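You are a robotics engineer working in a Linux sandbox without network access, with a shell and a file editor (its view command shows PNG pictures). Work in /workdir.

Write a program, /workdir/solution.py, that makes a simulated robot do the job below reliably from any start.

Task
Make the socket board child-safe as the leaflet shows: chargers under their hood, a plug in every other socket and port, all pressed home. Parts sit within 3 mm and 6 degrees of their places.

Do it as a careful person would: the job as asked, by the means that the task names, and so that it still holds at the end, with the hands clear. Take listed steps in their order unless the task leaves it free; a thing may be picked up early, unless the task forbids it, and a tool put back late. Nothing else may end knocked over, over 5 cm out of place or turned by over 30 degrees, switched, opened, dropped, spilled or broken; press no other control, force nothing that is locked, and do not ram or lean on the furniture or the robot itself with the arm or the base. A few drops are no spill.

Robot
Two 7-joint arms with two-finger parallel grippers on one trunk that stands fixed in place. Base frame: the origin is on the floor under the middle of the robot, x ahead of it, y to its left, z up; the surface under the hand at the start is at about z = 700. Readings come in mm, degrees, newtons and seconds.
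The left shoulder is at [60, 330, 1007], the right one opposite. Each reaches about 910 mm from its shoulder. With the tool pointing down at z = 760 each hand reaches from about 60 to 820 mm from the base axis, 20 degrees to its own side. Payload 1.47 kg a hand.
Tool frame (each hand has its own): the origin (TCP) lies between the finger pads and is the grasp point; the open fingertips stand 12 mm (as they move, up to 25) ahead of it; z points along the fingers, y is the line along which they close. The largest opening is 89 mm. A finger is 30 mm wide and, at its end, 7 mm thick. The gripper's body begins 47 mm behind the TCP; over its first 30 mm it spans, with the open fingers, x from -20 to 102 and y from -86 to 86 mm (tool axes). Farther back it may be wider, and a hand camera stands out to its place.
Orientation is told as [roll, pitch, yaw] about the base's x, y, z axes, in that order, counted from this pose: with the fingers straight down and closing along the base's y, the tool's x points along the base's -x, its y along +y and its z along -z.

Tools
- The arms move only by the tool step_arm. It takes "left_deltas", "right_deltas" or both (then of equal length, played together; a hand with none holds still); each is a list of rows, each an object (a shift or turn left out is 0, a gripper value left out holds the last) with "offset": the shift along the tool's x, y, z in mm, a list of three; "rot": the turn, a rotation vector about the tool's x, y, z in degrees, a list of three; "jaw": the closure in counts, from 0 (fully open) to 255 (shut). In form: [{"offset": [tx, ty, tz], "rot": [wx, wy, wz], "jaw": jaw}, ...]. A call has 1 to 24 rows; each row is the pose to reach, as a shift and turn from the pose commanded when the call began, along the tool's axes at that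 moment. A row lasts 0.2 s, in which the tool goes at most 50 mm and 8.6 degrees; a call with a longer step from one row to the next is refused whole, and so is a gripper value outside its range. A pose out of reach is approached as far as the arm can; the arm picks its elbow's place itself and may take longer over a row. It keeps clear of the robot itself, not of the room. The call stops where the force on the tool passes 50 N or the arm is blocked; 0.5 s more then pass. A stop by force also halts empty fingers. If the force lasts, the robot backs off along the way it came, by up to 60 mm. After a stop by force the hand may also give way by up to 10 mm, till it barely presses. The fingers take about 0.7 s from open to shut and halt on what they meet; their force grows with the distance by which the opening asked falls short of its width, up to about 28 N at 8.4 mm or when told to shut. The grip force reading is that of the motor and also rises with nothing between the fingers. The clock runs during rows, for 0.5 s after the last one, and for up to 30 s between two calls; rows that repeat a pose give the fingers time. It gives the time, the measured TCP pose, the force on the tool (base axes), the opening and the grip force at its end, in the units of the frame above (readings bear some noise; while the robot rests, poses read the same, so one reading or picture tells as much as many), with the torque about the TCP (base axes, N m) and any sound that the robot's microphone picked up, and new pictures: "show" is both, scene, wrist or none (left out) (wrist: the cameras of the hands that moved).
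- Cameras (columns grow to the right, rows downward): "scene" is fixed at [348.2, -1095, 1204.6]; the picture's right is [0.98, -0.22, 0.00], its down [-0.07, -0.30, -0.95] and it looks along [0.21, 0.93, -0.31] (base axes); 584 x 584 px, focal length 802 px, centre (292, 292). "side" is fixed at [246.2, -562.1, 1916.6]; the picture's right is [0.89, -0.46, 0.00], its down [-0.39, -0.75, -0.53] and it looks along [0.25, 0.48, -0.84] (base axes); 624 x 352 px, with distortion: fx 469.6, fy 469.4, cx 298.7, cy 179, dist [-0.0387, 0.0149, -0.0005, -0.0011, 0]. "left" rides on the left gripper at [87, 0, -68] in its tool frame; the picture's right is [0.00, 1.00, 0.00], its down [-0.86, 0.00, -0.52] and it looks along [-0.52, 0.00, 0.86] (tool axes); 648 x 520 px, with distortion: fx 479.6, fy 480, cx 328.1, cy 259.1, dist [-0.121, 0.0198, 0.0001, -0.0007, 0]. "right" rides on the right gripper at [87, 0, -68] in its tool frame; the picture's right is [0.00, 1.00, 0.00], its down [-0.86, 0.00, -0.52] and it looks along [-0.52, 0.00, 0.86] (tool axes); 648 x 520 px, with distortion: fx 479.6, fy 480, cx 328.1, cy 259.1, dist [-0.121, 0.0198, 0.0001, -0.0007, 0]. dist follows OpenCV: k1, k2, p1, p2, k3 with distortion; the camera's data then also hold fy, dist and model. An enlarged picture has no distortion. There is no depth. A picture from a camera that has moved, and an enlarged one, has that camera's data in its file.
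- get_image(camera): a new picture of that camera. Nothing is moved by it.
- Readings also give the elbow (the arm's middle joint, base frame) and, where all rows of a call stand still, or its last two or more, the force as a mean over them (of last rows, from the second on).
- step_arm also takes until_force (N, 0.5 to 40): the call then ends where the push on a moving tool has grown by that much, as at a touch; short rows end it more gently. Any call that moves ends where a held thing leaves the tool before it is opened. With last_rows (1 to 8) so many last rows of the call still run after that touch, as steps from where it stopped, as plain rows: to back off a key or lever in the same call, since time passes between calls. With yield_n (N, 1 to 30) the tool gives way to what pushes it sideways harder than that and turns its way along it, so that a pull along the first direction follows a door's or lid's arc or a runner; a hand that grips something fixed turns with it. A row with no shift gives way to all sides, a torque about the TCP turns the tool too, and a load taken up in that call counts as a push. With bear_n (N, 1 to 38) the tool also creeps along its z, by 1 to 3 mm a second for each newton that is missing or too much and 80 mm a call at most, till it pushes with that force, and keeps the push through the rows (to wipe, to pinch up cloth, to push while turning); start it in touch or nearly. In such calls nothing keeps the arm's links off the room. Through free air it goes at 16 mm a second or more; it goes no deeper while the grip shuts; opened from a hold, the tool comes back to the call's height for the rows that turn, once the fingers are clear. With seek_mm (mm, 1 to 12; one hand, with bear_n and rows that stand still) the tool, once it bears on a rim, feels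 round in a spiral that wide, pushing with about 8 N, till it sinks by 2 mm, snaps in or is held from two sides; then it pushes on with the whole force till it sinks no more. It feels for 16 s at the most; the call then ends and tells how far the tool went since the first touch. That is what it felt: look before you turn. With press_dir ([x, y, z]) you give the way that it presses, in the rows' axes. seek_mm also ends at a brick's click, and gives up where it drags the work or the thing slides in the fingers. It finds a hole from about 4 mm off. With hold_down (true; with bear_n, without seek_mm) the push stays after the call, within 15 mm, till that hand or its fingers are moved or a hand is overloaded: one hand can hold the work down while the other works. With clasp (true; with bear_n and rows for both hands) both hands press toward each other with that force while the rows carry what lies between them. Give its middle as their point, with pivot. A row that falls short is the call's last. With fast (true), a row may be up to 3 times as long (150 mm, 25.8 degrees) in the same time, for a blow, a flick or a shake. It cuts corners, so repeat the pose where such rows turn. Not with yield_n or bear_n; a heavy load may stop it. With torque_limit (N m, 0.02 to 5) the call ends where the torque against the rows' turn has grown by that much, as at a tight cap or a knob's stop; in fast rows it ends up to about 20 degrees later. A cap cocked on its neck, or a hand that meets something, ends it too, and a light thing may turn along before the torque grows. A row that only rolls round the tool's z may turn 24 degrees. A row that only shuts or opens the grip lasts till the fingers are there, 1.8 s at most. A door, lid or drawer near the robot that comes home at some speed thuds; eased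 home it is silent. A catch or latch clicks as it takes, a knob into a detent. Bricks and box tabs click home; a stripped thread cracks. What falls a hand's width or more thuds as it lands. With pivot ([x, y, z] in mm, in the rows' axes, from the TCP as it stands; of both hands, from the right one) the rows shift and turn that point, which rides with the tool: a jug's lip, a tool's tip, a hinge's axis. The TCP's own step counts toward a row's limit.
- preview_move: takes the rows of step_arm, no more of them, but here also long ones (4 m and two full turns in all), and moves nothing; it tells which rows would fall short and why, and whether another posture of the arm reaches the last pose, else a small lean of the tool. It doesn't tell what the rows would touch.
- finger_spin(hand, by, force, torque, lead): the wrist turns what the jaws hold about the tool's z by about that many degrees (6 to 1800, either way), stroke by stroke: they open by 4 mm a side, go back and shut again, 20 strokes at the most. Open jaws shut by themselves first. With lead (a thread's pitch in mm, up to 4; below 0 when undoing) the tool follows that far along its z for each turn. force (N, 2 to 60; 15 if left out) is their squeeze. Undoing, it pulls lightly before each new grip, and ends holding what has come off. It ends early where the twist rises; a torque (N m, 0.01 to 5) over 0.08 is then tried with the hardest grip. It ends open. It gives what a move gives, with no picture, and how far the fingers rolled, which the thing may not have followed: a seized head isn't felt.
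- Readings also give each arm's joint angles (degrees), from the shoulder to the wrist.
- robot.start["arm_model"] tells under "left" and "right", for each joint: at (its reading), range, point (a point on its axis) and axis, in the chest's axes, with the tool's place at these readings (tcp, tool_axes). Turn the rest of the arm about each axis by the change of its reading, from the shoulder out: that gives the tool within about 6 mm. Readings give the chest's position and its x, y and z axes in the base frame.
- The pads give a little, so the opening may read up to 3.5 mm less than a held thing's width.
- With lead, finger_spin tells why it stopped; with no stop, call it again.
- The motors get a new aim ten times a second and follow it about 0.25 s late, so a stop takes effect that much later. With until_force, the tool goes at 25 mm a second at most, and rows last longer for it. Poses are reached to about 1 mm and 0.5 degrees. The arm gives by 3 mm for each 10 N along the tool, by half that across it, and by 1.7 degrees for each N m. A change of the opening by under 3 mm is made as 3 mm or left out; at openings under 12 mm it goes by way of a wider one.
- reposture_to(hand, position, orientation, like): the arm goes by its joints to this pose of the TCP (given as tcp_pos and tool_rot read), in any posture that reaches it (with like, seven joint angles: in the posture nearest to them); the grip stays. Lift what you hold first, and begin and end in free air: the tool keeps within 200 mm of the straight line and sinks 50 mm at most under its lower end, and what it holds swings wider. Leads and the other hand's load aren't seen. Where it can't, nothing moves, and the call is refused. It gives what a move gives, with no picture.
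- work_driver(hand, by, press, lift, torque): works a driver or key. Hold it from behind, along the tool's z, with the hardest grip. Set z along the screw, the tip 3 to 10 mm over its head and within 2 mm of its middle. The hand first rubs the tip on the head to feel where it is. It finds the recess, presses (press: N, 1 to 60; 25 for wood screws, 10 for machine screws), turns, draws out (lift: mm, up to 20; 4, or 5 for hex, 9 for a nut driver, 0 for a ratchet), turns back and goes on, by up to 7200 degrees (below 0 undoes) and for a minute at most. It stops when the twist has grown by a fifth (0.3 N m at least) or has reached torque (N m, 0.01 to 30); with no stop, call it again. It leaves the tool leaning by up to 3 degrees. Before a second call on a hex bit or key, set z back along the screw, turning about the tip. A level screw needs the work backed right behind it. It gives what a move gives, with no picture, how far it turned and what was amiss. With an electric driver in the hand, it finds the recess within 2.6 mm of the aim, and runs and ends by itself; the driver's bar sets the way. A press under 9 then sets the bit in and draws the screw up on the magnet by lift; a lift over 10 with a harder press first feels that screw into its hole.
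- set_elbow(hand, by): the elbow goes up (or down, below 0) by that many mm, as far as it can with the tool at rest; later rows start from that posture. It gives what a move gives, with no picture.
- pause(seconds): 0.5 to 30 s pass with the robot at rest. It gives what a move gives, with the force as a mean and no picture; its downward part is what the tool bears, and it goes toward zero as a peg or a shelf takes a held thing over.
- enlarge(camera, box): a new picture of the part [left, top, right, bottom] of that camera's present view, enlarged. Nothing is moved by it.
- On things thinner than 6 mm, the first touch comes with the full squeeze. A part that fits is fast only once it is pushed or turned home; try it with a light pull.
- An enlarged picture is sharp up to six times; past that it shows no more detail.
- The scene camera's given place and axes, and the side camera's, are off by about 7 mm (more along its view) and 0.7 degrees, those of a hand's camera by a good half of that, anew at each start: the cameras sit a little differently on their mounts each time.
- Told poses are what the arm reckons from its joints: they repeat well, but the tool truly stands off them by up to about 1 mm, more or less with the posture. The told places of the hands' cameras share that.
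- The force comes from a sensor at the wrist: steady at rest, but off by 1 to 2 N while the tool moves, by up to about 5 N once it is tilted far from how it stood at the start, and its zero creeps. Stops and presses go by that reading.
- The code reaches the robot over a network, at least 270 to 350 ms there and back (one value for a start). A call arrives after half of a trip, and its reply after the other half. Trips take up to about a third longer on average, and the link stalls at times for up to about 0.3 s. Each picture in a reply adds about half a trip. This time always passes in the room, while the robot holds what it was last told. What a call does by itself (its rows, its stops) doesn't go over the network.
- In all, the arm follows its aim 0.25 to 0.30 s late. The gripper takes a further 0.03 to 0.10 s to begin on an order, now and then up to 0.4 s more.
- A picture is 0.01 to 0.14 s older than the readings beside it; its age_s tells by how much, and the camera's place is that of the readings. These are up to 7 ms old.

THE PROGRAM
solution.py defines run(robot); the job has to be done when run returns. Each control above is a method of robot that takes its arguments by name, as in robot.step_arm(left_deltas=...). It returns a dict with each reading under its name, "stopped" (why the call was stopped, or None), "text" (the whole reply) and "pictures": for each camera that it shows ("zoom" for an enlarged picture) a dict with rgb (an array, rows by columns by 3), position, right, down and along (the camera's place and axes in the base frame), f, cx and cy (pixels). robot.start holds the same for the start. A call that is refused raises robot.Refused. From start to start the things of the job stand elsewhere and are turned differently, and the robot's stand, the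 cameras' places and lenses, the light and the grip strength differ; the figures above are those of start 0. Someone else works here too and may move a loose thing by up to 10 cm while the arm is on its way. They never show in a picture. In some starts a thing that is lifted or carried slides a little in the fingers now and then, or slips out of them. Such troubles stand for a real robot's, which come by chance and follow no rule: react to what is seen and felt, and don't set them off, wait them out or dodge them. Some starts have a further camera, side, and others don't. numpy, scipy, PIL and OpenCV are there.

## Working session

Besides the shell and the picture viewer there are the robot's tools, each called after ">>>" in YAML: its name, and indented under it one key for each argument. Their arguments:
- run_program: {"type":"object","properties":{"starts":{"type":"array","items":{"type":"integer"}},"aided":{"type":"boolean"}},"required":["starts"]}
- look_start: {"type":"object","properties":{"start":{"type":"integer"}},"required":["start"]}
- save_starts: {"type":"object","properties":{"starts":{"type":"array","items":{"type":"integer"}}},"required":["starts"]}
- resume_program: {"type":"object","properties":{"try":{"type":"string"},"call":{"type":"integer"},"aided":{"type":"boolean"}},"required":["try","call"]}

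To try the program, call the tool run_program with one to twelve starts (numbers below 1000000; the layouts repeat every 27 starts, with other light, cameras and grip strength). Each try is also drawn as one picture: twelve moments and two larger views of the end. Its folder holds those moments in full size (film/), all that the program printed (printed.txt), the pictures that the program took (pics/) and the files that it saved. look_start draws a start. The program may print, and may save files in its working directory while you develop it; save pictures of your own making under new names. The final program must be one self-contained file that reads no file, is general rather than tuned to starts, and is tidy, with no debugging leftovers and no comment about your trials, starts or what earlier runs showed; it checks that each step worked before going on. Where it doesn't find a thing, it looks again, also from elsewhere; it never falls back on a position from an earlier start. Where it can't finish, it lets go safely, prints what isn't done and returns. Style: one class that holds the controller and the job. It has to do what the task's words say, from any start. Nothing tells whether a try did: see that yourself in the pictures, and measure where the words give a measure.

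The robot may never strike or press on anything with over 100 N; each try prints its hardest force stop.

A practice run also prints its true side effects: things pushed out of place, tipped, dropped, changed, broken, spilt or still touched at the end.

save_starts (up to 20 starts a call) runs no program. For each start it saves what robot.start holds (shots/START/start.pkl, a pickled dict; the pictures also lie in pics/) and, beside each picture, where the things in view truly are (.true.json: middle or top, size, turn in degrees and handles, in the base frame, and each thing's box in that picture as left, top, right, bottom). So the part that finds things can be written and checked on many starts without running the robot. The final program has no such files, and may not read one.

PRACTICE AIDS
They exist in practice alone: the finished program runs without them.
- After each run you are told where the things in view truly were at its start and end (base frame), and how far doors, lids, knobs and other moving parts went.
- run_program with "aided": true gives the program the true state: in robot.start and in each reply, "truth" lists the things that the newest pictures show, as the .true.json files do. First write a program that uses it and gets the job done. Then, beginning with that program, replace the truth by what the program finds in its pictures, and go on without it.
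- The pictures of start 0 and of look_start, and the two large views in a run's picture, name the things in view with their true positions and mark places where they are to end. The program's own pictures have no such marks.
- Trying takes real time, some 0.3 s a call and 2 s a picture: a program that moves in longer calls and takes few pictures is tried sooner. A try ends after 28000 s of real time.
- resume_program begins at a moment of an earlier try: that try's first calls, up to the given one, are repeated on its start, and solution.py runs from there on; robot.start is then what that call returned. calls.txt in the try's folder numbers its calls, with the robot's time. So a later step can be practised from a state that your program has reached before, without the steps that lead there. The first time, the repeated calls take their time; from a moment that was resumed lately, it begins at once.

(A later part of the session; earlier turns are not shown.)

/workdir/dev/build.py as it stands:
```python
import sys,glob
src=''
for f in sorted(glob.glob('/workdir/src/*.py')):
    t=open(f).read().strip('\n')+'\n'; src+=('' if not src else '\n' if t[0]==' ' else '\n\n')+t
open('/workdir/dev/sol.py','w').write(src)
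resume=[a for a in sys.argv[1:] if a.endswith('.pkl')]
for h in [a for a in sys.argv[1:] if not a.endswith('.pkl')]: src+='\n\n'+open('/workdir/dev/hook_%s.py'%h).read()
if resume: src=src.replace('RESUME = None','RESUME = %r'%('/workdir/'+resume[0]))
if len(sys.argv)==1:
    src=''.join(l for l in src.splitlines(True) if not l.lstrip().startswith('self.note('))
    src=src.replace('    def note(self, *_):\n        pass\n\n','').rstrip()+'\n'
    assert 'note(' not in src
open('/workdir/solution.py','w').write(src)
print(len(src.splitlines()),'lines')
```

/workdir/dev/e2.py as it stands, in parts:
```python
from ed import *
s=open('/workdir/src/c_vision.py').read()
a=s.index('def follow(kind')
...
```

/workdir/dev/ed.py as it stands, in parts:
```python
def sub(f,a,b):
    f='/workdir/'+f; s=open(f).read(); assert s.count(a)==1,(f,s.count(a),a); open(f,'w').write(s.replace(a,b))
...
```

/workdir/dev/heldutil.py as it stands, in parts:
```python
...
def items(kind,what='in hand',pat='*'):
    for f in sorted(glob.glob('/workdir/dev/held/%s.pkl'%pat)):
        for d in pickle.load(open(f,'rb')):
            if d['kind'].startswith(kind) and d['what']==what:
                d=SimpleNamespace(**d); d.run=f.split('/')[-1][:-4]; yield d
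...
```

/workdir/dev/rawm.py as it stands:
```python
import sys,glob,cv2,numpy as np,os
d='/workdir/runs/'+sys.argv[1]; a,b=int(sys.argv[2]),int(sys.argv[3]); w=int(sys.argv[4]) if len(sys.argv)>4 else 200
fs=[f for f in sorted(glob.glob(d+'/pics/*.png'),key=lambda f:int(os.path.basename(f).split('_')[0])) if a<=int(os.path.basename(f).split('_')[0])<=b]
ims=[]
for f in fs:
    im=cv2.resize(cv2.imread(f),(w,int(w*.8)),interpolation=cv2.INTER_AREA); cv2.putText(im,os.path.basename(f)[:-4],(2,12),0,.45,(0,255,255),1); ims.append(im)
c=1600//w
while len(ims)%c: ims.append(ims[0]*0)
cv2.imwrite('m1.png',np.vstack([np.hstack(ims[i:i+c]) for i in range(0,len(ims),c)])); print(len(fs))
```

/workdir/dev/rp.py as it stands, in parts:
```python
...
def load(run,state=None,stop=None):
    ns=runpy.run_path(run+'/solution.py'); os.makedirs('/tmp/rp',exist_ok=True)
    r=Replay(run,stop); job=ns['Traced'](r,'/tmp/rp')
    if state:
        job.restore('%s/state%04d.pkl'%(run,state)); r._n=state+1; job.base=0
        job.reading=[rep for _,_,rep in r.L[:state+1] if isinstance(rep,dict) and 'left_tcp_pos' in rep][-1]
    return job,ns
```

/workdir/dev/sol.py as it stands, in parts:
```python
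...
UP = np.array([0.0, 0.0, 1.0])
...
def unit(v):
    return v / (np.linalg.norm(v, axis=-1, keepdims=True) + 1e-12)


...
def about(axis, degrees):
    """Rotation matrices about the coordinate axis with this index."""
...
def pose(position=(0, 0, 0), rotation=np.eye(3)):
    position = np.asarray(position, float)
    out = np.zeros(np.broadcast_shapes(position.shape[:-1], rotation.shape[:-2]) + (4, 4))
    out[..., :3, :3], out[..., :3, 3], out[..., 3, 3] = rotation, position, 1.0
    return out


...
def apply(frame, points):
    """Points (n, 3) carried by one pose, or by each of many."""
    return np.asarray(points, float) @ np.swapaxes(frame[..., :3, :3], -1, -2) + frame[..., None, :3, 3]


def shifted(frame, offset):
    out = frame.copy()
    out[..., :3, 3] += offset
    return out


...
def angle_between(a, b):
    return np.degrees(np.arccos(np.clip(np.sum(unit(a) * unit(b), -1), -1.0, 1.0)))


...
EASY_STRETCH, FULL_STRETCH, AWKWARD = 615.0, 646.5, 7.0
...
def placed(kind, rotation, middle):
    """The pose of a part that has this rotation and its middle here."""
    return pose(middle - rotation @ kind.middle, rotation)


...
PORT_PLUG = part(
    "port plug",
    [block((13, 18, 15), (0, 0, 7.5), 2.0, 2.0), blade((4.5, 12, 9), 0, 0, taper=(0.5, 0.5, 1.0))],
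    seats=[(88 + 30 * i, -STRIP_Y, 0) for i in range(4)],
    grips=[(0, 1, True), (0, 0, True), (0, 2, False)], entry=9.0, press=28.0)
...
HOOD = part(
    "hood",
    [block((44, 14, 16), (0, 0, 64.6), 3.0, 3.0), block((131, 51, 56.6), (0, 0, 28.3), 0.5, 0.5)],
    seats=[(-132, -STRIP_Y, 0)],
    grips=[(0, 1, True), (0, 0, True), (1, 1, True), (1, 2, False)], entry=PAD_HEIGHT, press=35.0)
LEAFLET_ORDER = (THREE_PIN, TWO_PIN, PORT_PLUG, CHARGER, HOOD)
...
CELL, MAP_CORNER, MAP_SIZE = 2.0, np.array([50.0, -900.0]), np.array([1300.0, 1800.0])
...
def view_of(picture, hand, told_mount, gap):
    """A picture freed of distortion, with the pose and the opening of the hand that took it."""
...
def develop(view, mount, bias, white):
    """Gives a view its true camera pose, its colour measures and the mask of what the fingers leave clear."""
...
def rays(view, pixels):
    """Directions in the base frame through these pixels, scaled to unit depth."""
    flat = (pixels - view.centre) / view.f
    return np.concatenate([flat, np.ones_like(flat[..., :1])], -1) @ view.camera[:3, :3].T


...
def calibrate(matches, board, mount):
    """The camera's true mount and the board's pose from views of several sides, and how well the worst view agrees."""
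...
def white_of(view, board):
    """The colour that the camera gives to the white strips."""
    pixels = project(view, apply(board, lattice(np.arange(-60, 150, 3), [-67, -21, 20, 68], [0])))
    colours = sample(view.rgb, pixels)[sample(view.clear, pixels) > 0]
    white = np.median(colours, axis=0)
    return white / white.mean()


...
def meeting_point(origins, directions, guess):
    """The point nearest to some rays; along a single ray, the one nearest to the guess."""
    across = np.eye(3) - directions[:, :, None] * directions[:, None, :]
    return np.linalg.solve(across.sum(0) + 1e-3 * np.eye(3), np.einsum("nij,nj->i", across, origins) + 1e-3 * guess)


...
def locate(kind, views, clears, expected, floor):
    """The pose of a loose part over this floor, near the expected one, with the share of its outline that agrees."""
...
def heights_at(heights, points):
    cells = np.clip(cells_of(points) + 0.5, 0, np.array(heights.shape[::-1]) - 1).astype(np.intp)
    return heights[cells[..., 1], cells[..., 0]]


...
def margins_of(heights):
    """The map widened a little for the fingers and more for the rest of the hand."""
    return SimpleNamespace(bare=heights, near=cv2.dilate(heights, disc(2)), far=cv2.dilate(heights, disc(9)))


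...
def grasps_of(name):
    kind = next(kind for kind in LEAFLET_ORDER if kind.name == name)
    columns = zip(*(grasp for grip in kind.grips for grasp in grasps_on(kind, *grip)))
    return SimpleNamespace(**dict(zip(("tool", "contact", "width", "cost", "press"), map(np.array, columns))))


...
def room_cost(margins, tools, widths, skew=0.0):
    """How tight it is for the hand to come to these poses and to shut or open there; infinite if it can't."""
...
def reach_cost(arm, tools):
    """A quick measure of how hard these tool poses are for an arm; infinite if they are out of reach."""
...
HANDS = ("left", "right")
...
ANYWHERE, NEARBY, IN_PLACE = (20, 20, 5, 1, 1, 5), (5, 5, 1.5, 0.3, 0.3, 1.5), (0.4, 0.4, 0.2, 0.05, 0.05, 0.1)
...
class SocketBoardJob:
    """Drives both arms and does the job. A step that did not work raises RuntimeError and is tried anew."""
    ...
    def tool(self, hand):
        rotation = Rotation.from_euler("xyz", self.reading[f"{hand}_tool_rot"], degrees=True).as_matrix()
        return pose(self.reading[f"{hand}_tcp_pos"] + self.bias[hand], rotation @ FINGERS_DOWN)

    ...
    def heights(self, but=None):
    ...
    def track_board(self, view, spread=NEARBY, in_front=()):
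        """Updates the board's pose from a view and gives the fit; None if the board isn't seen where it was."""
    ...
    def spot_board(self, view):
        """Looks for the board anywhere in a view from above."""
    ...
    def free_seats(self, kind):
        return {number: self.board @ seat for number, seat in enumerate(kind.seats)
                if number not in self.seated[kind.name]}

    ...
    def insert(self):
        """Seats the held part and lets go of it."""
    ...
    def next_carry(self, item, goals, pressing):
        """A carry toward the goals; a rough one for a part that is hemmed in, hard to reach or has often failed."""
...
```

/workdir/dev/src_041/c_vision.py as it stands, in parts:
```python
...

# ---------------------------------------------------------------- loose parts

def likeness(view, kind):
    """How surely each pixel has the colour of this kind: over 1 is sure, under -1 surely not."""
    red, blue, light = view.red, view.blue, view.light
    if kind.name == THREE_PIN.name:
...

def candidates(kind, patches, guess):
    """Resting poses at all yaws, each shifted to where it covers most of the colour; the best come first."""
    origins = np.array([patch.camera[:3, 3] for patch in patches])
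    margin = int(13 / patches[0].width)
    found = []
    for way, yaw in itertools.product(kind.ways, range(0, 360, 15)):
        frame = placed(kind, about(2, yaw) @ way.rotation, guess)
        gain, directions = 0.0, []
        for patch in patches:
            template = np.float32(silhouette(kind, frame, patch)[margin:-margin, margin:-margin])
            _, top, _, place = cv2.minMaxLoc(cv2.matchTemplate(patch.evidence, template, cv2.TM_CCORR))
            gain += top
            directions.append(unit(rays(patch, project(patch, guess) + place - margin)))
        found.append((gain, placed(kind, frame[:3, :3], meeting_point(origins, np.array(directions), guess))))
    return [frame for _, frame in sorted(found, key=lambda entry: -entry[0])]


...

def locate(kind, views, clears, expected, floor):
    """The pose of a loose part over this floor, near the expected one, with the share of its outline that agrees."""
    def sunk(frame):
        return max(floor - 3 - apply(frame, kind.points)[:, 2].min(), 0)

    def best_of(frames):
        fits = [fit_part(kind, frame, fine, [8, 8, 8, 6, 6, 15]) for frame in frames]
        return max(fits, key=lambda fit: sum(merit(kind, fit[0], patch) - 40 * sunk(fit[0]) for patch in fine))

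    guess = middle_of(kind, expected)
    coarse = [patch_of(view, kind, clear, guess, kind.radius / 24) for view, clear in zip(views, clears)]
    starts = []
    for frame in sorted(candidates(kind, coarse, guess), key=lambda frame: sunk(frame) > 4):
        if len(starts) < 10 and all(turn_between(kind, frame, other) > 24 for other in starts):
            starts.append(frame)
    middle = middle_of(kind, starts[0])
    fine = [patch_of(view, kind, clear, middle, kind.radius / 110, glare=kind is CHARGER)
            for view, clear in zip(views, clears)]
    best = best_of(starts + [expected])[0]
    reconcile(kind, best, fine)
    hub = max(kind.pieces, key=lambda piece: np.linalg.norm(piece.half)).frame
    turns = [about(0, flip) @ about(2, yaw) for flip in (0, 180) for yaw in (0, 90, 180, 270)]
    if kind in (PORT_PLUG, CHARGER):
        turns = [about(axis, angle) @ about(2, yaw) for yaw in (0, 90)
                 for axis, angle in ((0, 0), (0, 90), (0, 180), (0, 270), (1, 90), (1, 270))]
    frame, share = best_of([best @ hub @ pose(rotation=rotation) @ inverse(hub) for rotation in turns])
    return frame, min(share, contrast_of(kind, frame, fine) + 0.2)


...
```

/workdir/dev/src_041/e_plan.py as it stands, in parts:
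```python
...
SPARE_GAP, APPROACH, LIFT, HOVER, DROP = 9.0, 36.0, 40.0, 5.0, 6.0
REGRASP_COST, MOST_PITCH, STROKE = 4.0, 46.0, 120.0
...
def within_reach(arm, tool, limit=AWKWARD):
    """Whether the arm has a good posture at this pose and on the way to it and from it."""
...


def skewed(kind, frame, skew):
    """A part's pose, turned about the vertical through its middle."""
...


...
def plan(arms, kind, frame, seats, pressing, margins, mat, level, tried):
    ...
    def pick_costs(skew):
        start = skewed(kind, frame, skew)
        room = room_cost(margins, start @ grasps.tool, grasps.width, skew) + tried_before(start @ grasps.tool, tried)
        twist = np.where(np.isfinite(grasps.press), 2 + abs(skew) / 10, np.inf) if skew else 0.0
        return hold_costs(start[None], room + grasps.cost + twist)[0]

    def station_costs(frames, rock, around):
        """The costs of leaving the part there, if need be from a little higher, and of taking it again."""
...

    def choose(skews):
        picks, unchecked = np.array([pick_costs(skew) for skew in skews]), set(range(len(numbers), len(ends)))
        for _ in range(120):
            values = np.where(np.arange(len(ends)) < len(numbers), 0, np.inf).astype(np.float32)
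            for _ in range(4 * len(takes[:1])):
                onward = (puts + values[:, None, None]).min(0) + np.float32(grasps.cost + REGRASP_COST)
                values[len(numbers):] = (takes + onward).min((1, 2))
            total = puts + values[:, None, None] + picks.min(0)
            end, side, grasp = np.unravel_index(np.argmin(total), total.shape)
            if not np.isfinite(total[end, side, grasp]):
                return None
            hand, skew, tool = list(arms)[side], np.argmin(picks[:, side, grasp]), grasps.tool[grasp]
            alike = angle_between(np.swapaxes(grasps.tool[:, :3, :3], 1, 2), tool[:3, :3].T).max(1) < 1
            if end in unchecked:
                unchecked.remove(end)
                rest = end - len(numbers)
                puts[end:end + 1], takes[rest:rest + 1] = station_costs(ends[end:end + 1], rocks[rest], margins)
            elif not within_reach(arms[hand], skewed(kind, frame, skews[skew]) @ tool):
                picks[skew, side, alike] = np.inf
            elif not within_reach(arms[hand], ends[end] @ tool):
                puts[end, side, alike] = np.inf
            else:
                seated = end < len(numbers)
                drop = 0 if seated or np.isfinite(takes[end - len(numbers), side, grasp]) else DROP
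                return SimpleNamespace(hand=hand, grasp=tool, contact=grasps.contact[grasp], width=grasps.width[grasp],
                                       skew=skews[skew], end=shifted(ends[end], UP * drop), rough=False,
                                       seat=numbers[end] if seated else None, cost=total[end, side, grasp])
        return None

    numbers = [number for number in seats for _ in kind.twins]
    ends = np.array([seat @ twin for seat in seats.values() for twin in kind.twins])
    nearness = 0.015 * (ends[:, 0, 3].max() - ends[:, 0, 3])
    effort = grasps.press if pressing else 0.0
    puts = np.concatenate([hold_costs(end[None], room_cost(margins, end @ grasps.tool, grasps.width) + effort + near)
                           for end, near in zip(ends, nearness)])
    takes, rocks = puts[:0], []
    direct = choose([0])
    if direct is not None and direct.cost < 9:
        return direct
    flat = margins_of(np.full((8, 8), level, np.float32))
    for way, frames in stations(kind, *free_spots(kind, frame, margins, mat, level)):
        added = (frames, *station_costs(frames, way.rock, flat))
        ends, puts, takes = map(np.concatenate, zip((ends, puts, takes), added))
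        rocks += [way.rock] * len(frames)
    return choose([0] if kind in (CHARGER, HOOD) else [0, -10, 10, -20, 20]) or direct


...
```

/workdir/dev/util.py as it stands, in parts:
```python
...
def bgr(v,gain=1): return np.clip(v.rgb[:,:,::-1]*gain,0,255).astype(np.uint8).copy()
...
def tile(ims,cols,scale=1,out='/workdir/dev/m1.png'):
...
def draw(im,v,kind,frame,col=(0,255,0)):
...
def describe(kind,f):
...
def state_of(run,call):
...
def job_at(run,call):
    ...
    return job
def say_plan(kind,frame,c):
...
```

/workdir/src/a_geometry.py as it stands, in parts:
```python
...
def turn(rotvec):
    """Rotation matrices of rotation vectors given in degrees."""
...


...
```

View /workdir/dev/m1.png

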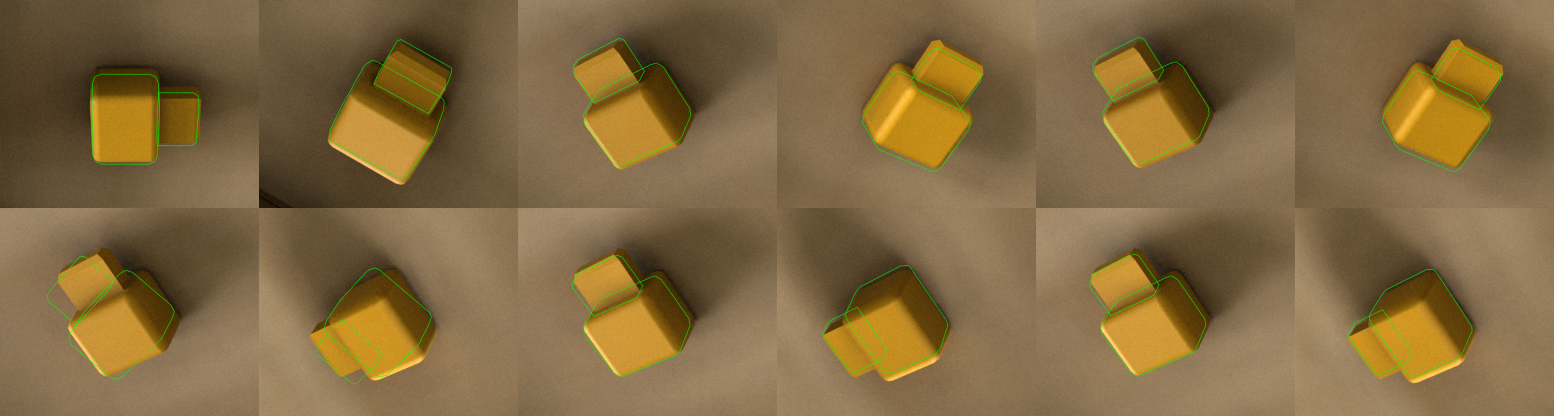

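```bash
cd /workdir/dev; cat > t43.py <<'E'
from util import *
import sol
job=job_at('../runs/033_start107',460)
job.board=pose([556,-82,755.9],job.board[:3,:3])
job.seated[PORT_PLUG.name]={0:PORT_PLUG.seats[0],2:PORT_PLUG.seats[2]}
R=np.column_stack([[0,0,1],[0,1,0],[-1,0,0]])
fr=placed(PORT_PLUG,R.astype(float),np.array([736.5,-264,721.5]))
item=SimpleNamespace(kind=PORT_PLUG,frame=fr); job.loose=[i for i in job.loose if i.kind is not PORT_PLUG]+[item]; job.setbacks=[]
_w=sol.within_reach
def w(arm,tool,limit=AWKWARD):
    r=_w(arm,tool,limit); print('   reach',arm.shoulder[1],tool[:3,3],'z',tool[:3,2],'x',tool[:3,0],r); return r
sol.within_reach=w
t=time.time(); c=job.next_carry(item,job.free_seats(PORT_PLUG),True); print(say_plan(PORT_PLUG,fr,c),time.time()-t)
g=grasps_of(PORT_PLUG.name)
m=margins_of(job.heights(item))
room=room_cost(m,fr@g.tool,g.width)
ok=np.isfinite(room)&np.isfinite(g.press)
for i in np.flatnonzero(ok):
    print(i,g.width[i],'pitch %.0f'%angle_between(g.tool[i][:3,2],-UP),'room %.1f cost %.1f press %.1f'%(room[i],g.cost[i],g.press[i]),[float(reach_cost(a,fr@g.tool[i])) for a in job.arms.values()])
flat=margins_of(np.full((8,8),job.level,np.float32))
for dz in (0,-.5,-1,0.5):
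  room=room_cost(flat,shifted(c.end,UP*dz)@g.tool,g.width); print(dz,np.flatnonzero(np.isfinite(room)&np.isfinite(g.press)))
print(job.level, apply(fr,PORT_PLUG.points)[:,2].min())
E
python t43.py
```

```text
   reach -330.1 [ 720.79 -264.    743.58] z [ 0.87  0.   -0.5 ] x [0.5  0.   0.87] False
   reach -330.1 [ 717.83 -264.    741.62] z [ 0.92  0.   -0.38] x [0.38 0.   0.92] False
   reach -330.1 [ 721.03 -266.73  743.58] z [ 0.85  0.15 -0.5 ] x [0.49 0.09 0.87] False
   reach -330.1 [ 721.03 -261.27  743.58] z [ 0.85 -0.15 -0.5 ] x [ 0.49 -0.09  0.87] False
   reach -330.1 [ 735.04 -264.    743.4 ] z [ 0.  0. -1.] x [1. 0. 0.] True
   reach -330.1 [ 735.04 -264.    743.48] z [-0.  0. -1.] x [ 1.  0. -0.] True
right w18 sk0 seat None cost 18.3 pitch 90 picktilt 0 endtilt 0 end [ 736.5 -264.   721.6] tilt 90 yaw 0 2.3895578384399414
1139 18.0 pitch 23 room 1.2 cost 2.3 press 1.0 [inf, 1.506198347109557]
1153 18.0 pitch 30 room 1.2 cost 1.6 press 1.6 [inf, 1.1900826446307238]
1154 18.0 pitch 30 room 0.6 cost 2.2 press 1.7 [inf, 1.1900826446307238]
1169 18.0 pitch 38 room 0.5 cost 2.1 press 2.6 [inf, 0.9111570247964408]
1184 18.0 pitch 45 room 0.5 cost 2.0 press 3.7 [inf, 0.6694214876067158]
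0 [1139 1153 1154 1168 1169 1184]
-0.5 [1139 1153 1154 1169 1184]
-1 [1154 1169 1184]
0.5 [1139 1153 1154 1168 1169 1183 1184]
714.586741858344 715.0
```

```bash
cd /workdir/dev; ls ../runs/042_start134/pics | grep png | sort -n | tail -110 | tr '\n' ' '; python rawm.py 042_start134 1490 1680
```

```text
1338_left.png 1339_zoom.png 1341_left.png 1342_zoom.png 1345_left.png 1347_left.png 1356_left.png 1357_zoom.png 1360_zoom.png 1363_zoom.png 1366_zoom.png 1370_zoom.png 1373_left.png 1374_zoom.png 1376_left.png 1377_zoom.png 1389_left.png 1390_zoom.png 1394_zoom.png 1397_zoom.png 1400_zoom.png 1404_zoom.png 1407_left.png 1408_zoom.png 1410_left.png 1411_zoom.png 1413_left.png 1414_zoom.png 1427_left.png 1428_zoom.png 1431_zoom.png 1434_zoom.png 1437_zoom.png 1441_zoom.png 1444_left.png 1445_zoom.png 1447_left.png 1448_zoom.png 1460_left.png 1461_zoom.png 1465_zoom.png 1469_zoom.png 1473_zoom.png 1477_zoom.png 1490_right.png 1493_right.png 1496_right.png 1500_left.png 1503_left.png 1506_left.png 1510_zoom.png 1513_zoom.png 1516_zoom.png 1519_right.png 1522_right.png 1525_right.png 1529_left.png 1532_left.png 1535_left.png 1540_zoom.png 1543_zoom.png 1546_zoom.png 1549_right.png 1552_right.png 1555_right.png 1559_left.png 1562_left.png 1565_left.png 1569_zoom.png 1572_zoom.png 1575_zoom.png 1578_right.png 1581_right.png 1584_right.png 1588_left.png 1591_left.png 1594_left.png 1598_zoom.png 1601_zoom.png 1604_zoom.png 1607_zoom.png 1610_right.png 1613_right.png 1616_right.png 1622_left.png 1625_left.png 1628_left.png 1632_zoom.png 1635_zoom.png 1638_zoom.png 1643_zoom.png 1654_zoom.png 1659_zoom.png 1662_right.png 1665_right.png 1668_right.png 1672_left.png 1675_left.png 1678_left.png 1683_zoom.png 1686_zoom.png 1689_zoom.png 1693_zoom.png 1698_zoom.png 1701_right.png 1702_zoom.png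 1705_right.png 1706_zoom.png 1719_right.png 1720_zoom.png 55
```

View /workdir/dev/m1.png

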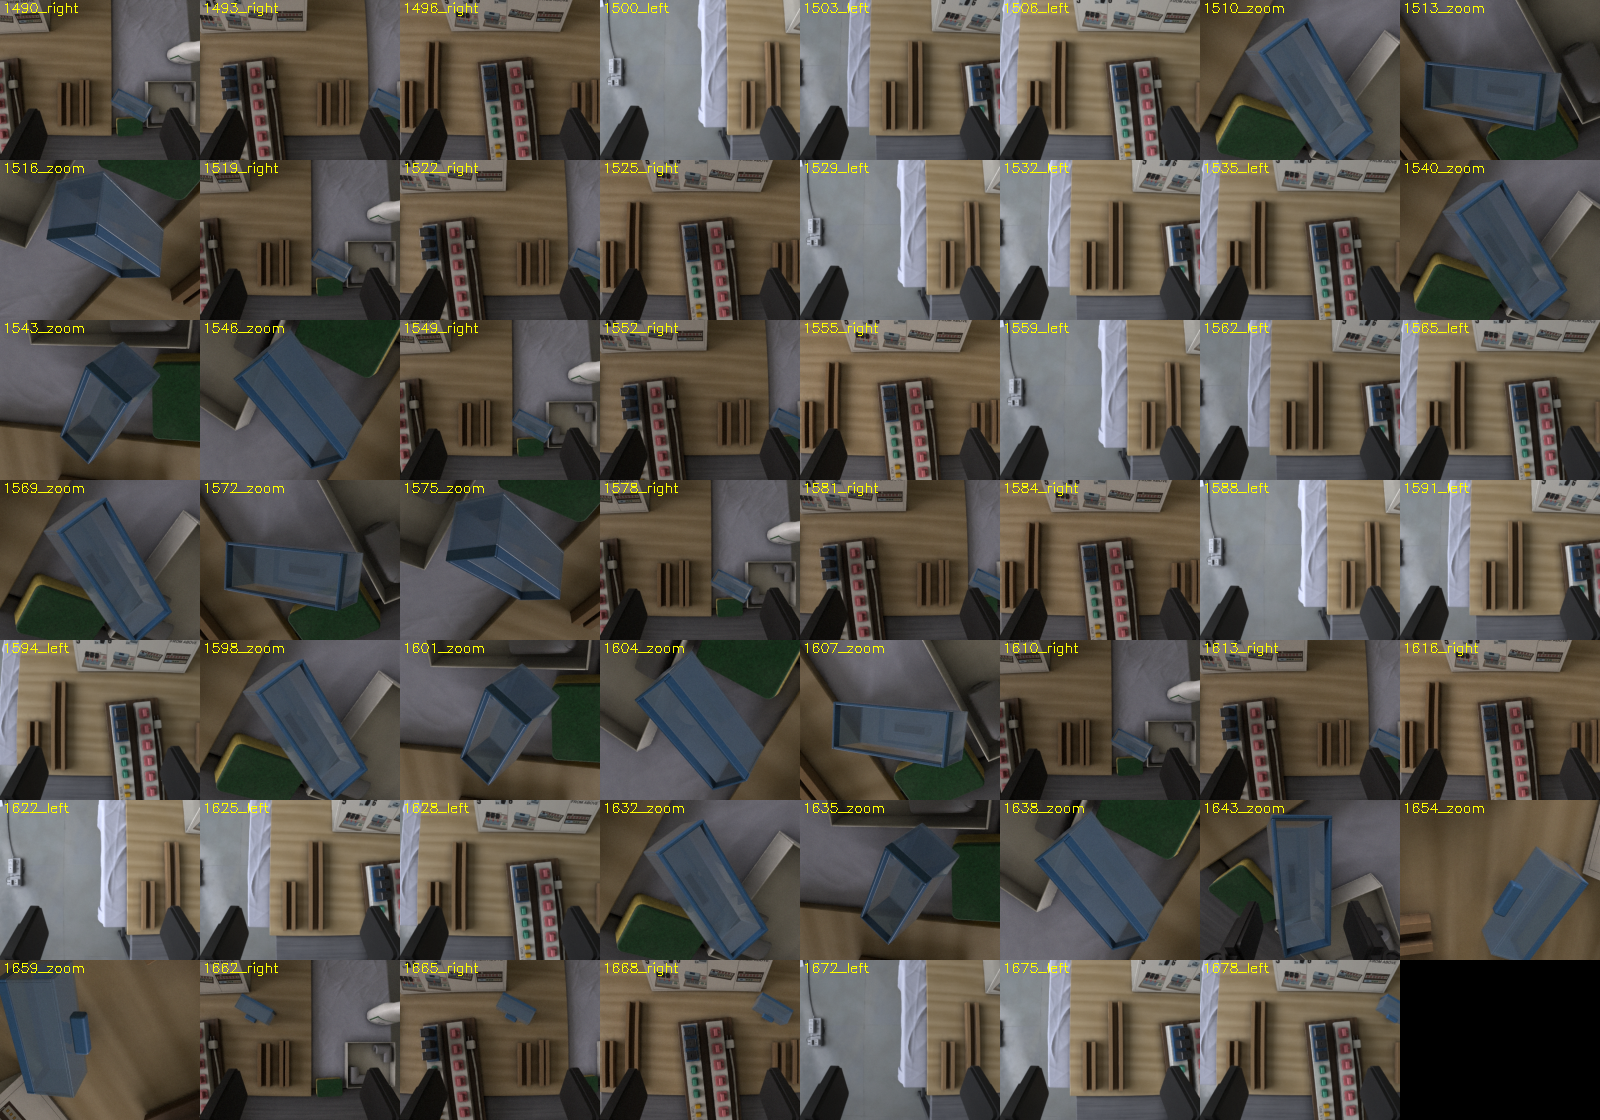

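```bash
cd /workdir && python - <<'E'
import sys; sys.path.insert(0,'dev')
from ed import sub
s=open('src/e_plan.py').read()
a=s.index('    def choose(skews):'); b=s.index('    numbers = [number for number in seats')
new='''    def next_step(values, offers, sources, skews):
        """The cheapest carry from one of these poses; None if it proves unfit, and the costs are then amended."""
        total = puts + values[:, None, None] + offers.min(0) + np.float32(grasps.cost)
        end, side, grasp = np.unravel_index(np.argmin(total), total.shape)
        hand, source, tool = list(arms)[side], np.argmin(offers[:, side, grasp]), grasps.tool[grasp]
        alike = angle_between(np.swapaxes(grasps.tool[:, :3, :3], 1, 2), tool[:3, :3].T).max(1) < 1
        rest = end - len(numbers)
        if end in unchecked:
            unchecked.remove(end)
            puts[end:end + 1], takes[rest:rest + 1] = station_costs(ends[end:end + 1], rocks[rest], margins)
        elif not within_reach(arms[hand], sources[source] @ tool):
            offers[source, side, alike] = np.inf
        elif not within_reach(arms[hand], ends[end] @ tool):
            puts[end, side, alike] = np.inf
        else:
            drop = 0 if rest < 0 or np.isfinite(takes[rest, side, grasp]) else DROP
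            return SimpleNamespace(hand=hand, grasp=tool, contact=grasps.contact[grasp], width=grasps.width[grasp],
                                   skew=skews[source], end=shifted(ends[end], UP * drop), rough=False, rest=rest,
                                   seat=numbers[end] if rest < 0 else None, cost=total[end, side, grasp])
        return None

    def choose(skews):
        """The first carry of the cheapest chain that the arms can follow to its end, else of the likeliest one."""
        picks, likeliest = np.array([pick_costs(skew) for skew in skews]), None
        for _ in range(250):
            values = np.where(np.arange(len(ends)) < len(numbers), 0, np.inf).astype(np.float32)
            for _ in range(4 * len(takes[:1])):
                onward = (puts + values[:, None, None]).min(0) + np.float32(grasps.cost + REGRASP_COST)
                values[len(numbers):] = (takes + onward).min((1, 2))
            if not np.isfinite(puts + values[:, None, None] + picks.min(0)).any():
                break
            first = step = next_step(values, picks, [skewed(kind, frame, skew) for skew in skews], skews)
            likeliest = first or likeliest
            for _ in range(5):
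                if step is not None and step.seat is None:
                    step = next_step(values, takes[step.rest, None], ends[len(numbers) + step.rest, None], [0])
            if step is not None:
                return first
        return likeliest

'''
s=s[:a]+new+s[b:]
open('src/e_plan.py','w').write(s)
sub('src/e_plan.py','room + grasps.cost + twist)[0]','room + twist)[0]')
sub('src/e_plan.py','    takes, rocks = puts[:0], []\n','    takes, rocks, unchecked = puts[:0], [], set()\n')
sub('src/e_plan.py','        rocks += [way.rock] * len(frames)\n','        rocks += [way.rock] * len(frames)\n    unchecked.update(range(len(numbers), len(ends)))\n')
E
python dev/build.py log trace; cd dev; python t43.py | cut -c1-150 | awk '/reach/{n++; if(n<12||1==0)print; next}{print} END{print n}' | head -30; cat t41.py | head -40; ls t*.py | tr '\n' ' '
```

```text
2298 lines
   reach -330.1 [ 720.79 -264.    743.58] z [ 0.87  0.   -0.5 ] x [0.5  0.   0.87] False
   reach -330.1 [ 717.83 -264.    741.62] z [ 0.92  0.   -0.38] x [0.38 0.   0.92] False
   reach -330.1 [ 721.03 -266.73  743.58] z [ 0.85  0.15 -0.5 ] x [0.49 0.09 0.87] False
   reach -330.1 [ 721.03 -261.27  743.58] z [ 0.85 -0.15 -0.5 ] x [ 0.49 -0.09  0.87] False
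   reach -330.1 [ 735.04 -264.    743.4 ] z [ 0.  0. -1.] x [1. 0. 0.] True
   reach -330.1 [ 735.04 -264.    743.48] z [-0.  0. -1.] x [ 1.  0. -0.] True
   reach -330.1 [ 720.79 -264.    743.67] z [ 0.87  0.   -0.5 ] x [0.5  0.   0.87] False
   reach -330.1 [ 735.04 -264.    743.4 ] z [ 0.  0. -1.] x [1. 0. 0.] True
   reach -330.1 [ 628.54 -260.    743.48] z [-0.  0. -1.] x [ 1.  0. -0.] True
   reach -330.1 [ 614.29 -260.    743.67] z [ 0.87  0.   -0.5 ] x [0.5  0.   0.87] False
   reach -330.1 [ 735.04 -264.    743.4 ] z [ 0.  0. -1.] x [1. 0. 0.] True
right w18 sk0 seat None cost 18.6 pitch 90 picktilt 0 endtilt 0 end [ 530.  -280.   721.6] tilt 90 yaw 60 3.7282137870788574
1139 18.0 pitch 23 room 1.2 cost 2.3 press 1.0 [inf, 1.506198347109557]
1153 18.0 pitch 30 room 1.2 cost 1.6 press 1.6 [inf, 1.1900826446307238]
1154 18.0 pitch 30 room 0.6 cost 2.2 press 1.7 [inf, 1.1900826446307238]
1169 18.0 pitch 38 room 0.5 cost 2.1 press 2.6 [inf, 0.9111570247964408]
1184 18.0 pitch 45 room 0.5 cost 2.0 press 3.7 [inf, 0.6694214876067158]
0 [1139 1153 1154 1168 1169 1184]
-0.5 [1139 1153 1154 1169 1184]
-1 [1154 1169 1184]
0.5 [1139 1153 1154 1168 1169 1183 1184]
714.586741858344 715.0
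31
from folutil import *
for kn in sys.argv[2:]:
  for what in sys.argv[1].split(','):
    n=0; t=time.time(); Z=[]
    for d in fols(kn,what):
        n+=1
        if kn in('thre','two-') and d.result[1]>0.8 and apart(d.result[0],d.frames[0])[0]<1.5 and n%3: continue
        v,c=fview(d); f,s=follow(d.kind,d.frames,v,c,d.spread,d.basis); a=apart(f,d.result[0])
        if a[0]>1.0 or a[1]>2: print(what,d.run,d.call,'old %.2f (%.1f %.1f)'%(d.result[1],*apart(d.result[0],d.frames[0])),'new %.2f (%.1f %.1f)'%(s,*apart(f,d.frames[0])),flush=True)
    print('--',kn,what,n,'%.0fs'%(time.time()-t),flush=True)
t1.py t10.py t11.py t12.py t13.py t14.py t15.py t16.py t17.py t18.py t19.py t2.py t20.py t21.py t22.py t23.py t24.py t25.py t26.py t27.py t28.py t29.py t3.py t30.py t31.py t32.py t33.py t34.py t35.py t36.py t37.py t38.py t39.py t4.py t40.py t41.py t42.py t43.py t5.py t6.py t7.py t8.py t9.py 
```

```bash
cd /workdir/dev; cat > t44.py <<'E'
from util import *
import sol,importlib.util
ver=sys.argv[1]; N=int(sys.argv[2])
if ver=='old':
    src=open('src_041/e_plan.py').read(); exec(src,vars(sol))
rng=np.random.default_rng(int(sys.argv[3]) if len(sys.argv)>3 else 0)
runs=sorted(glob.glob('../runs/03[239]_start*'))+sorted(glob.glob('../runs/040_start*'))
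stats={}
for n in range(N):
    run=runs[rng.integers(len(runs))]; kind=LEAFLET_ORDER[n%5]
    sts=sorted(glob.glob(run+'/state*.pkl')); sts=[s for s in sts if pickle.load(gzip.open(s))['at_kind']==kind.name]
    st=sts[rng.integers(len(sts))]; job=job_at(run,int(st[-8:-4])); job.setbacks=[]
    item=[i for i in job.loose if i.kind is kind][0]
    H=job.heights(item); room=cv2.distanceTransform(np.uint8(job.mat&(H<job.level+1)),cv2.DIST_L2,3)*CELL
    while True:
        p=np.array([rng.uniform(480,850),rng.uniform(-520,520),job.level])
        if heights_at(room,p)>kind.radius+3: break
    way=kind.ways[rng.integers(len(kind.ways))]
    item.frame=placed(kind,about(2,rng.uniform(0,360))@way.rotation,p+UP*way.depth)
    start=describe(kind,item.frame); t=time.time(); tr=''; tm=0
    for k in range(8):
        t1=time.time(); c=job.next_carry(item,job.free_seats(kind),True); tm=max(tm,time.time()-t1)
        if c is None: tr+='X'; break
        if c.seat is not None: tr+='S'; break
        tr+='R' if c.rough else 'n'
        item.frame=shifted(c.end,UP*(job.level-apply(c.end,kind.points)[:,2].min()))
    stats.setdefault(kind.name,[]).append((tr,tm))
    if tr[-1]!='S' or len(tr)>4 or tm>15: print(n,st,kind.name,start,tr,'%.1f'%tm,flush=True)
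for k,v in stats.items(): print(k,'mean steps %.2f'%np.mean([len(a) for a,_ in v]),'fail',sum(a[-1]!='S' for a,_ in v),'/',len(v),'tmax %.1f tmean %.1f'%(max(b for _,b in v),np.mean([b for _,b in v])))
E
export OMP_NUM_THREADS=1 OPENBLAS_NUM_THREADS=1; (timeout 560 python t44.py old 75 > o44a.txt 2>&1 &); timeout 560 python t44.py new 75 > o44b.txt 2>&1; sleep 5; cat o44a.txt; echo; cat o44b.txt
```

```text
2 ../runs/032_start101/state0417.pkl port plug [728.1 153.1 721.6] tilt 90 yaw 138 nnnnnnnn 2.9
6 ../runs/040_start123/state0325.pkl two-pin plug [831.1 -41.6 724.8] tilt 111 yaw -87 nnnnS 1.7
31 ../runs/040_start120/state0393.pkl two-pin plug [766.2   1.  725. ] tilt 111 yaw 66 nnnnS 1.8
48 ../runs/039_start114/state0578.pkl charger [ 793.7 -251.5  729.8] tilt 90 yaw 89 RRnnnS 3.9
three-pin plug mean steps 1.53 fail 0 / 15 tmax 5.5 tmean 2.2
two-pin plug mean steps 2.33 fail 0 / 15 tmax 4.6 tmean 1.4
port plug mean steps 2.87 fail 1 / 15 tmax 3.9 tmean 1.8
charger mean steps 2.20 fail 0 / 15 tmax 8.5 tmean 2.3
hood mean steps 1.80 fail 0 / 15 tmax 3.7 tmean 1.9

6 ../runs/040_start123/state0325.pkl two-pin plug [831.1 -41.6 724.8] tilt 111 yaw -87 nnnnS 6.0
31 ../runs/040_start120/state0393.pkl two-pin plug [766.2   1.  725. ] tilt 111 yaw 66 nnnnS 5.8
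48 ../runs/039_start114/state0578.pkl charger [ 793.7 -251.5  729.8] tilt 90 yaw 89 RRnnS 4.3
three-pin plug mean steps 1.53 fail 0 / 15 tmax 8.4 tmean 2.7
two-pin plug mean steps 2.33 fail 0 / 15 tmax 8.4 tmean 2.4
port plug mean steps 2.53 fail 0 / 15 tmax 14.4 tmean 3.5
charger mean steps 2.07 fail 0 / 15 tmax 7.1 tmean 2.7
hood mean steps 1.80 fail 0 / 15 tmax 4.6 tmean 2.0
```

```bash
cd /workdir/dev; export OMP_NUM_THREADS=1 OPENBLAS_NUM_THREADS=1; cp sol.py /tmp/sol_chain.py; (timeout 1500 python t44.py new 250 1 > o44b.txt 2>&1 &)
cat > rawutil.py <<'E'
from util import *
import json,os
_T=state_of('/workdir/runs/033_start107',460).told_mount
def rawpic(run,n):
    f=glob.glob('/workdir/runs/%s/pics/%03d_*.png'%(run,n))[0]; p=json.load(open(f[:-4]+'.json')); p['rgb']=cv2.imread(f)[:,:,::-1].copy(); return p,f[:-4].split('_')[-1]
def rawview(run,n,C=None,hand='right',gap=88.8):
    p,h=rawpic(run,n); hand=hand if h=='zoom' else h
    v=view_of(p,hand,_T[hand],gap)
    return develop(v,C['mount'][hand] if C else _T[hand],np.zeros(3),C['white'][hand] if C else np.ones(3))
def numbers(run): return sorted(int(os.path.basename(f).split('_')[0]) for f in glob.glob('/workdir/runs/%s/pics/*.png'%run))
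def calib(run):
    f='/tmp/calib_%s.pkl'%run
    if os.path.exists(f): return pickle.load(open(f,'rb'))
    C=dict(mount={},white={})
    N=[n for n in numbers(run) if n>0]
    for hand in HANDS:
        own=[n for n in N if rawpic(run,n)[1]==hand][:7] if 0 else [n for n in N[:20] if glob.glob('/workdir/runs/%s/pics/%03d_%s.png'%(run,n,hand))][2:7]
        job=SocketBoardJob.__new__(SocketBoardJob); job.board=job.mat=job.held=None; job.loose=[]; job.seated={k.name:{} for k in LEAFLET_ORDER}; job.level=715.
        V=[rawview(run,n) for n in own]; M=[job.spot_board(V[0]).lines]; C['white'][hand]=white_of(V[0],job.board)
        M+=[job.track_board(v,ANYWHERE).lines for v in V[1:]]
        C['mount'][hand],C['board'],s=calibrate(M,job.board,_T[hand]); print(hand,own,s,C['board'][:3,3])
    pickle.dump(C,open(f,'wb')); return C
E
cat > t45.py <<'E'
from rawutil import *
run='042_start134'; C=calib(run); ims=[]
for tri in ((1510,1513,1516),(1540,1543,1546),(1569,1572,1575),(1598,1601,1604),(1601,1604,1607),(1632,1635,1638),(1654,1659)):
    V=[rawview(run,n,C) for n in tri]
    o=np.array([v.camera[:3,3] for v in V]); d=np.array([unit(rays(v,np.array([324.,260.]))) for v in V])
    g=meeting_point(o,d,np.array([650,-300,720.])); t=time.time()
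    fr,sh=locate(HOOD,V,[v.clear for v in V],placed(HOOD,np.eye(3),g),700)
    print(tri,g,describe(HOOD,fr),np.round(fr[2,:3],2),'%.2f %.1fs'%(sh,time.time()-t))
    for v in (V+V)[:3]: im=bgr(v,1.3); draw(im,v,HOOD,fr); ims.append(im)
tile(ims,6,.4)
E
python t45.py
```

```text
left [18, 21, 25, 28, 33] 1.0 [557.58 -64.56 757.14]
right [45, 48, 52, 55, 59] 1.0 [558.53 -66.97 756.26]
(1510, 1513, 1516) [ 611.46 -589.88  743.21] [ 605.  -593.8  754.8] tilt 6 yaw 56 [-0.1   0.01  1.  ] 0.18 1.1s
(1540, 1543, 1546) [ 609.02 -589.19  736.29] [ 610.  -588.2  746.7] tilt 88 yaw -120 [0.06 1.   0.04] 0.13 1.0s
(1569, 1572, 1575) [ 611.56 -589.73  742.49] [ 603.6 -593.   754.9] tilt 9 yaw -124 [ 0.1  -0.11  0.99] 0.19 0.9s
(1598, 1601, 1604) [ 608.83 -590.49  734.74] [ 608.5 -590.1  751.7] tilt 13 yaw -118 [ 0.22 -0.07  0.97] 0.44 0.9s
(1601, 1604, 1607) [ 608.93 -593.37  740.81] [ 608.2 -586.7  745.8] tilt 7 yaw 61 [-0.09  0.07  0.99] 0.21 0.9s
(1632, 1635, 1638) [ 608.73 -590.06  734.66] [ 607.9 -588.7  750.7] tilt 18 yaw -118 [ 0.28 -0.11  0.95] 0.51 0.7s
(1654, 1659) [ 768.23 -278.42  730.71] [ 774.3 -286.2  747.3] tilt 141 yaw 135 [-0.02  0.63 -0.78] 0.02 0.5s
```

View /workdir/dev/m1.png

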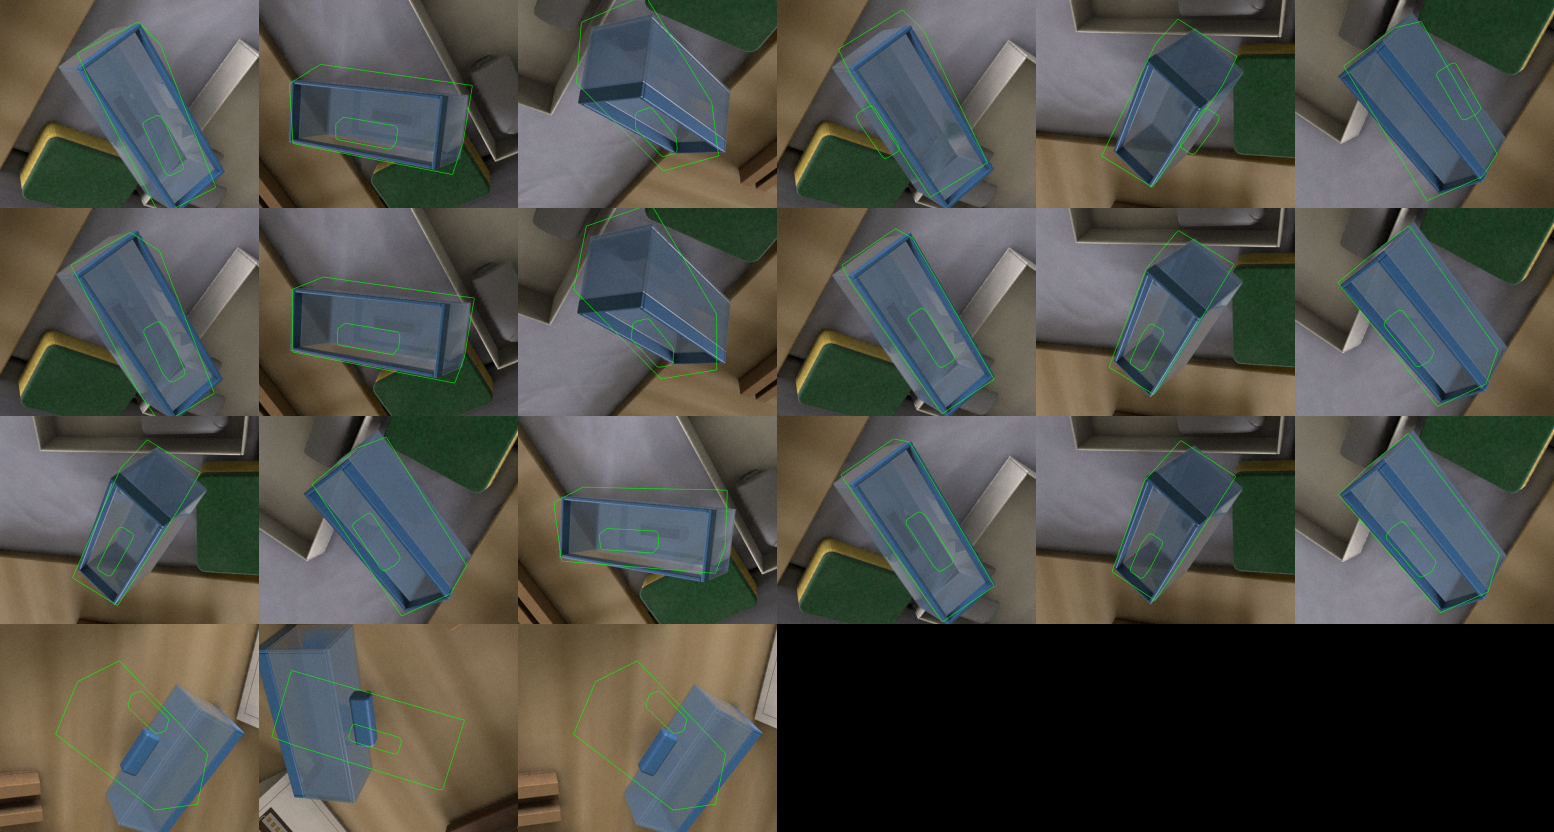

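```bash
cd /workdir && python - <<'E'
import sys; sys.path.insert(0,'dev')
from ed import sub
f='src/c_vision.py'
sub(f,'''def candidates(kind, patches, guess):
    """Resting poses at all yaws, each shifted to where it covers most of the colour; the best come first."""''',
'''def candidates(kind, patches, guess, leans=LEVEL):
    """Resting poses at all yaws and leans, each shifted to where it covers most of the colour; the best come first."""''')
sub(f,'''    for way, yaw in itertools.product(kind.ways, range(0, 360, 15)):
        frame = placed(kind, about(2, yaw) @ way.rotation, guess)''','''    for way, yaw, lean in itertools.product(kind.ways, range(0, 360, 15), leans):
        frame = placed(kind, lean @ about(2, yaw) @ way.rotation, guess)''')
sub(f,'def locate(kind, views, clears, expected, floor):','def locate(kind, views, clears, expected, floor, leans=LEVEL):')
sub(f,'sorted(candidates(kind, coarse, guess), key','sorted(candidates(kind, coarse, guess, leans), key')
sub(f,'''# ---------------------------------------------------------------- loose parts
''','''# ---------------------------------------------------------------- loose parts

LEVEL, PROPPED = turn([[0, 0, 0]]), turn(about(2, np.arange(0, 360, 45)) @ [22, 0, 0])

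''')
E
python dev/build.py log trace; cd dev; sed -i 's/,g),700)/,g),700,PROPPED)/' t45.py; python t45.py; cat o44b.txt
```

```text
2301 lines
(1510, 1513, 1516) [ 611.46 -589.88  743.21] [ 605.2 -587.9  753.3] tilt 158 yaw 62 [-0.29 -0.24 -0.93] 0.35 3.0s
(1540, 1543, 1546) [ 609.02 -589.19  736.29] [ 604.6 -586.7  754.6] tilt 25 yaw 62 [-0.29  0.31  0.91] 0.76 2.6s
(1569, 1572, 1575) [ 611.56 -589.73  742.49] [ 603.5 -587.3  752.9] tilt 155 yaw -118 [ 0.29  0.31 -0.91] 0.65 2.6s
(1598, 1601, 1604) [ 608.83 -590.49  734.74] [ 605.2 -586.7  754.8] tilt 24 yaw 62 [-0.3   0.27  0.92] 0.54 2.7s
(1601, 1604, 1607) [ 608.93 -593.37  740.81] [ 604.1 -586.4  754.2] tilt 26 yaw 62 [-0.29  0.32  0.9 ] 0.71 2.6s
(1632, 1635, 1638) [ 608.73 -590.06  734.66] [ 605.1 -587.   753.9] tilt 25 yaw 62 [-0.29  0.3   0.91] 0.58 2.6s
(1654, 1659) [ 768.23 -278.42  730.71] [ 776.  -280.1  760.2] tilt 137 yaw 92 [-0.37  0.57 -0.73] 0.06 1.8s
```

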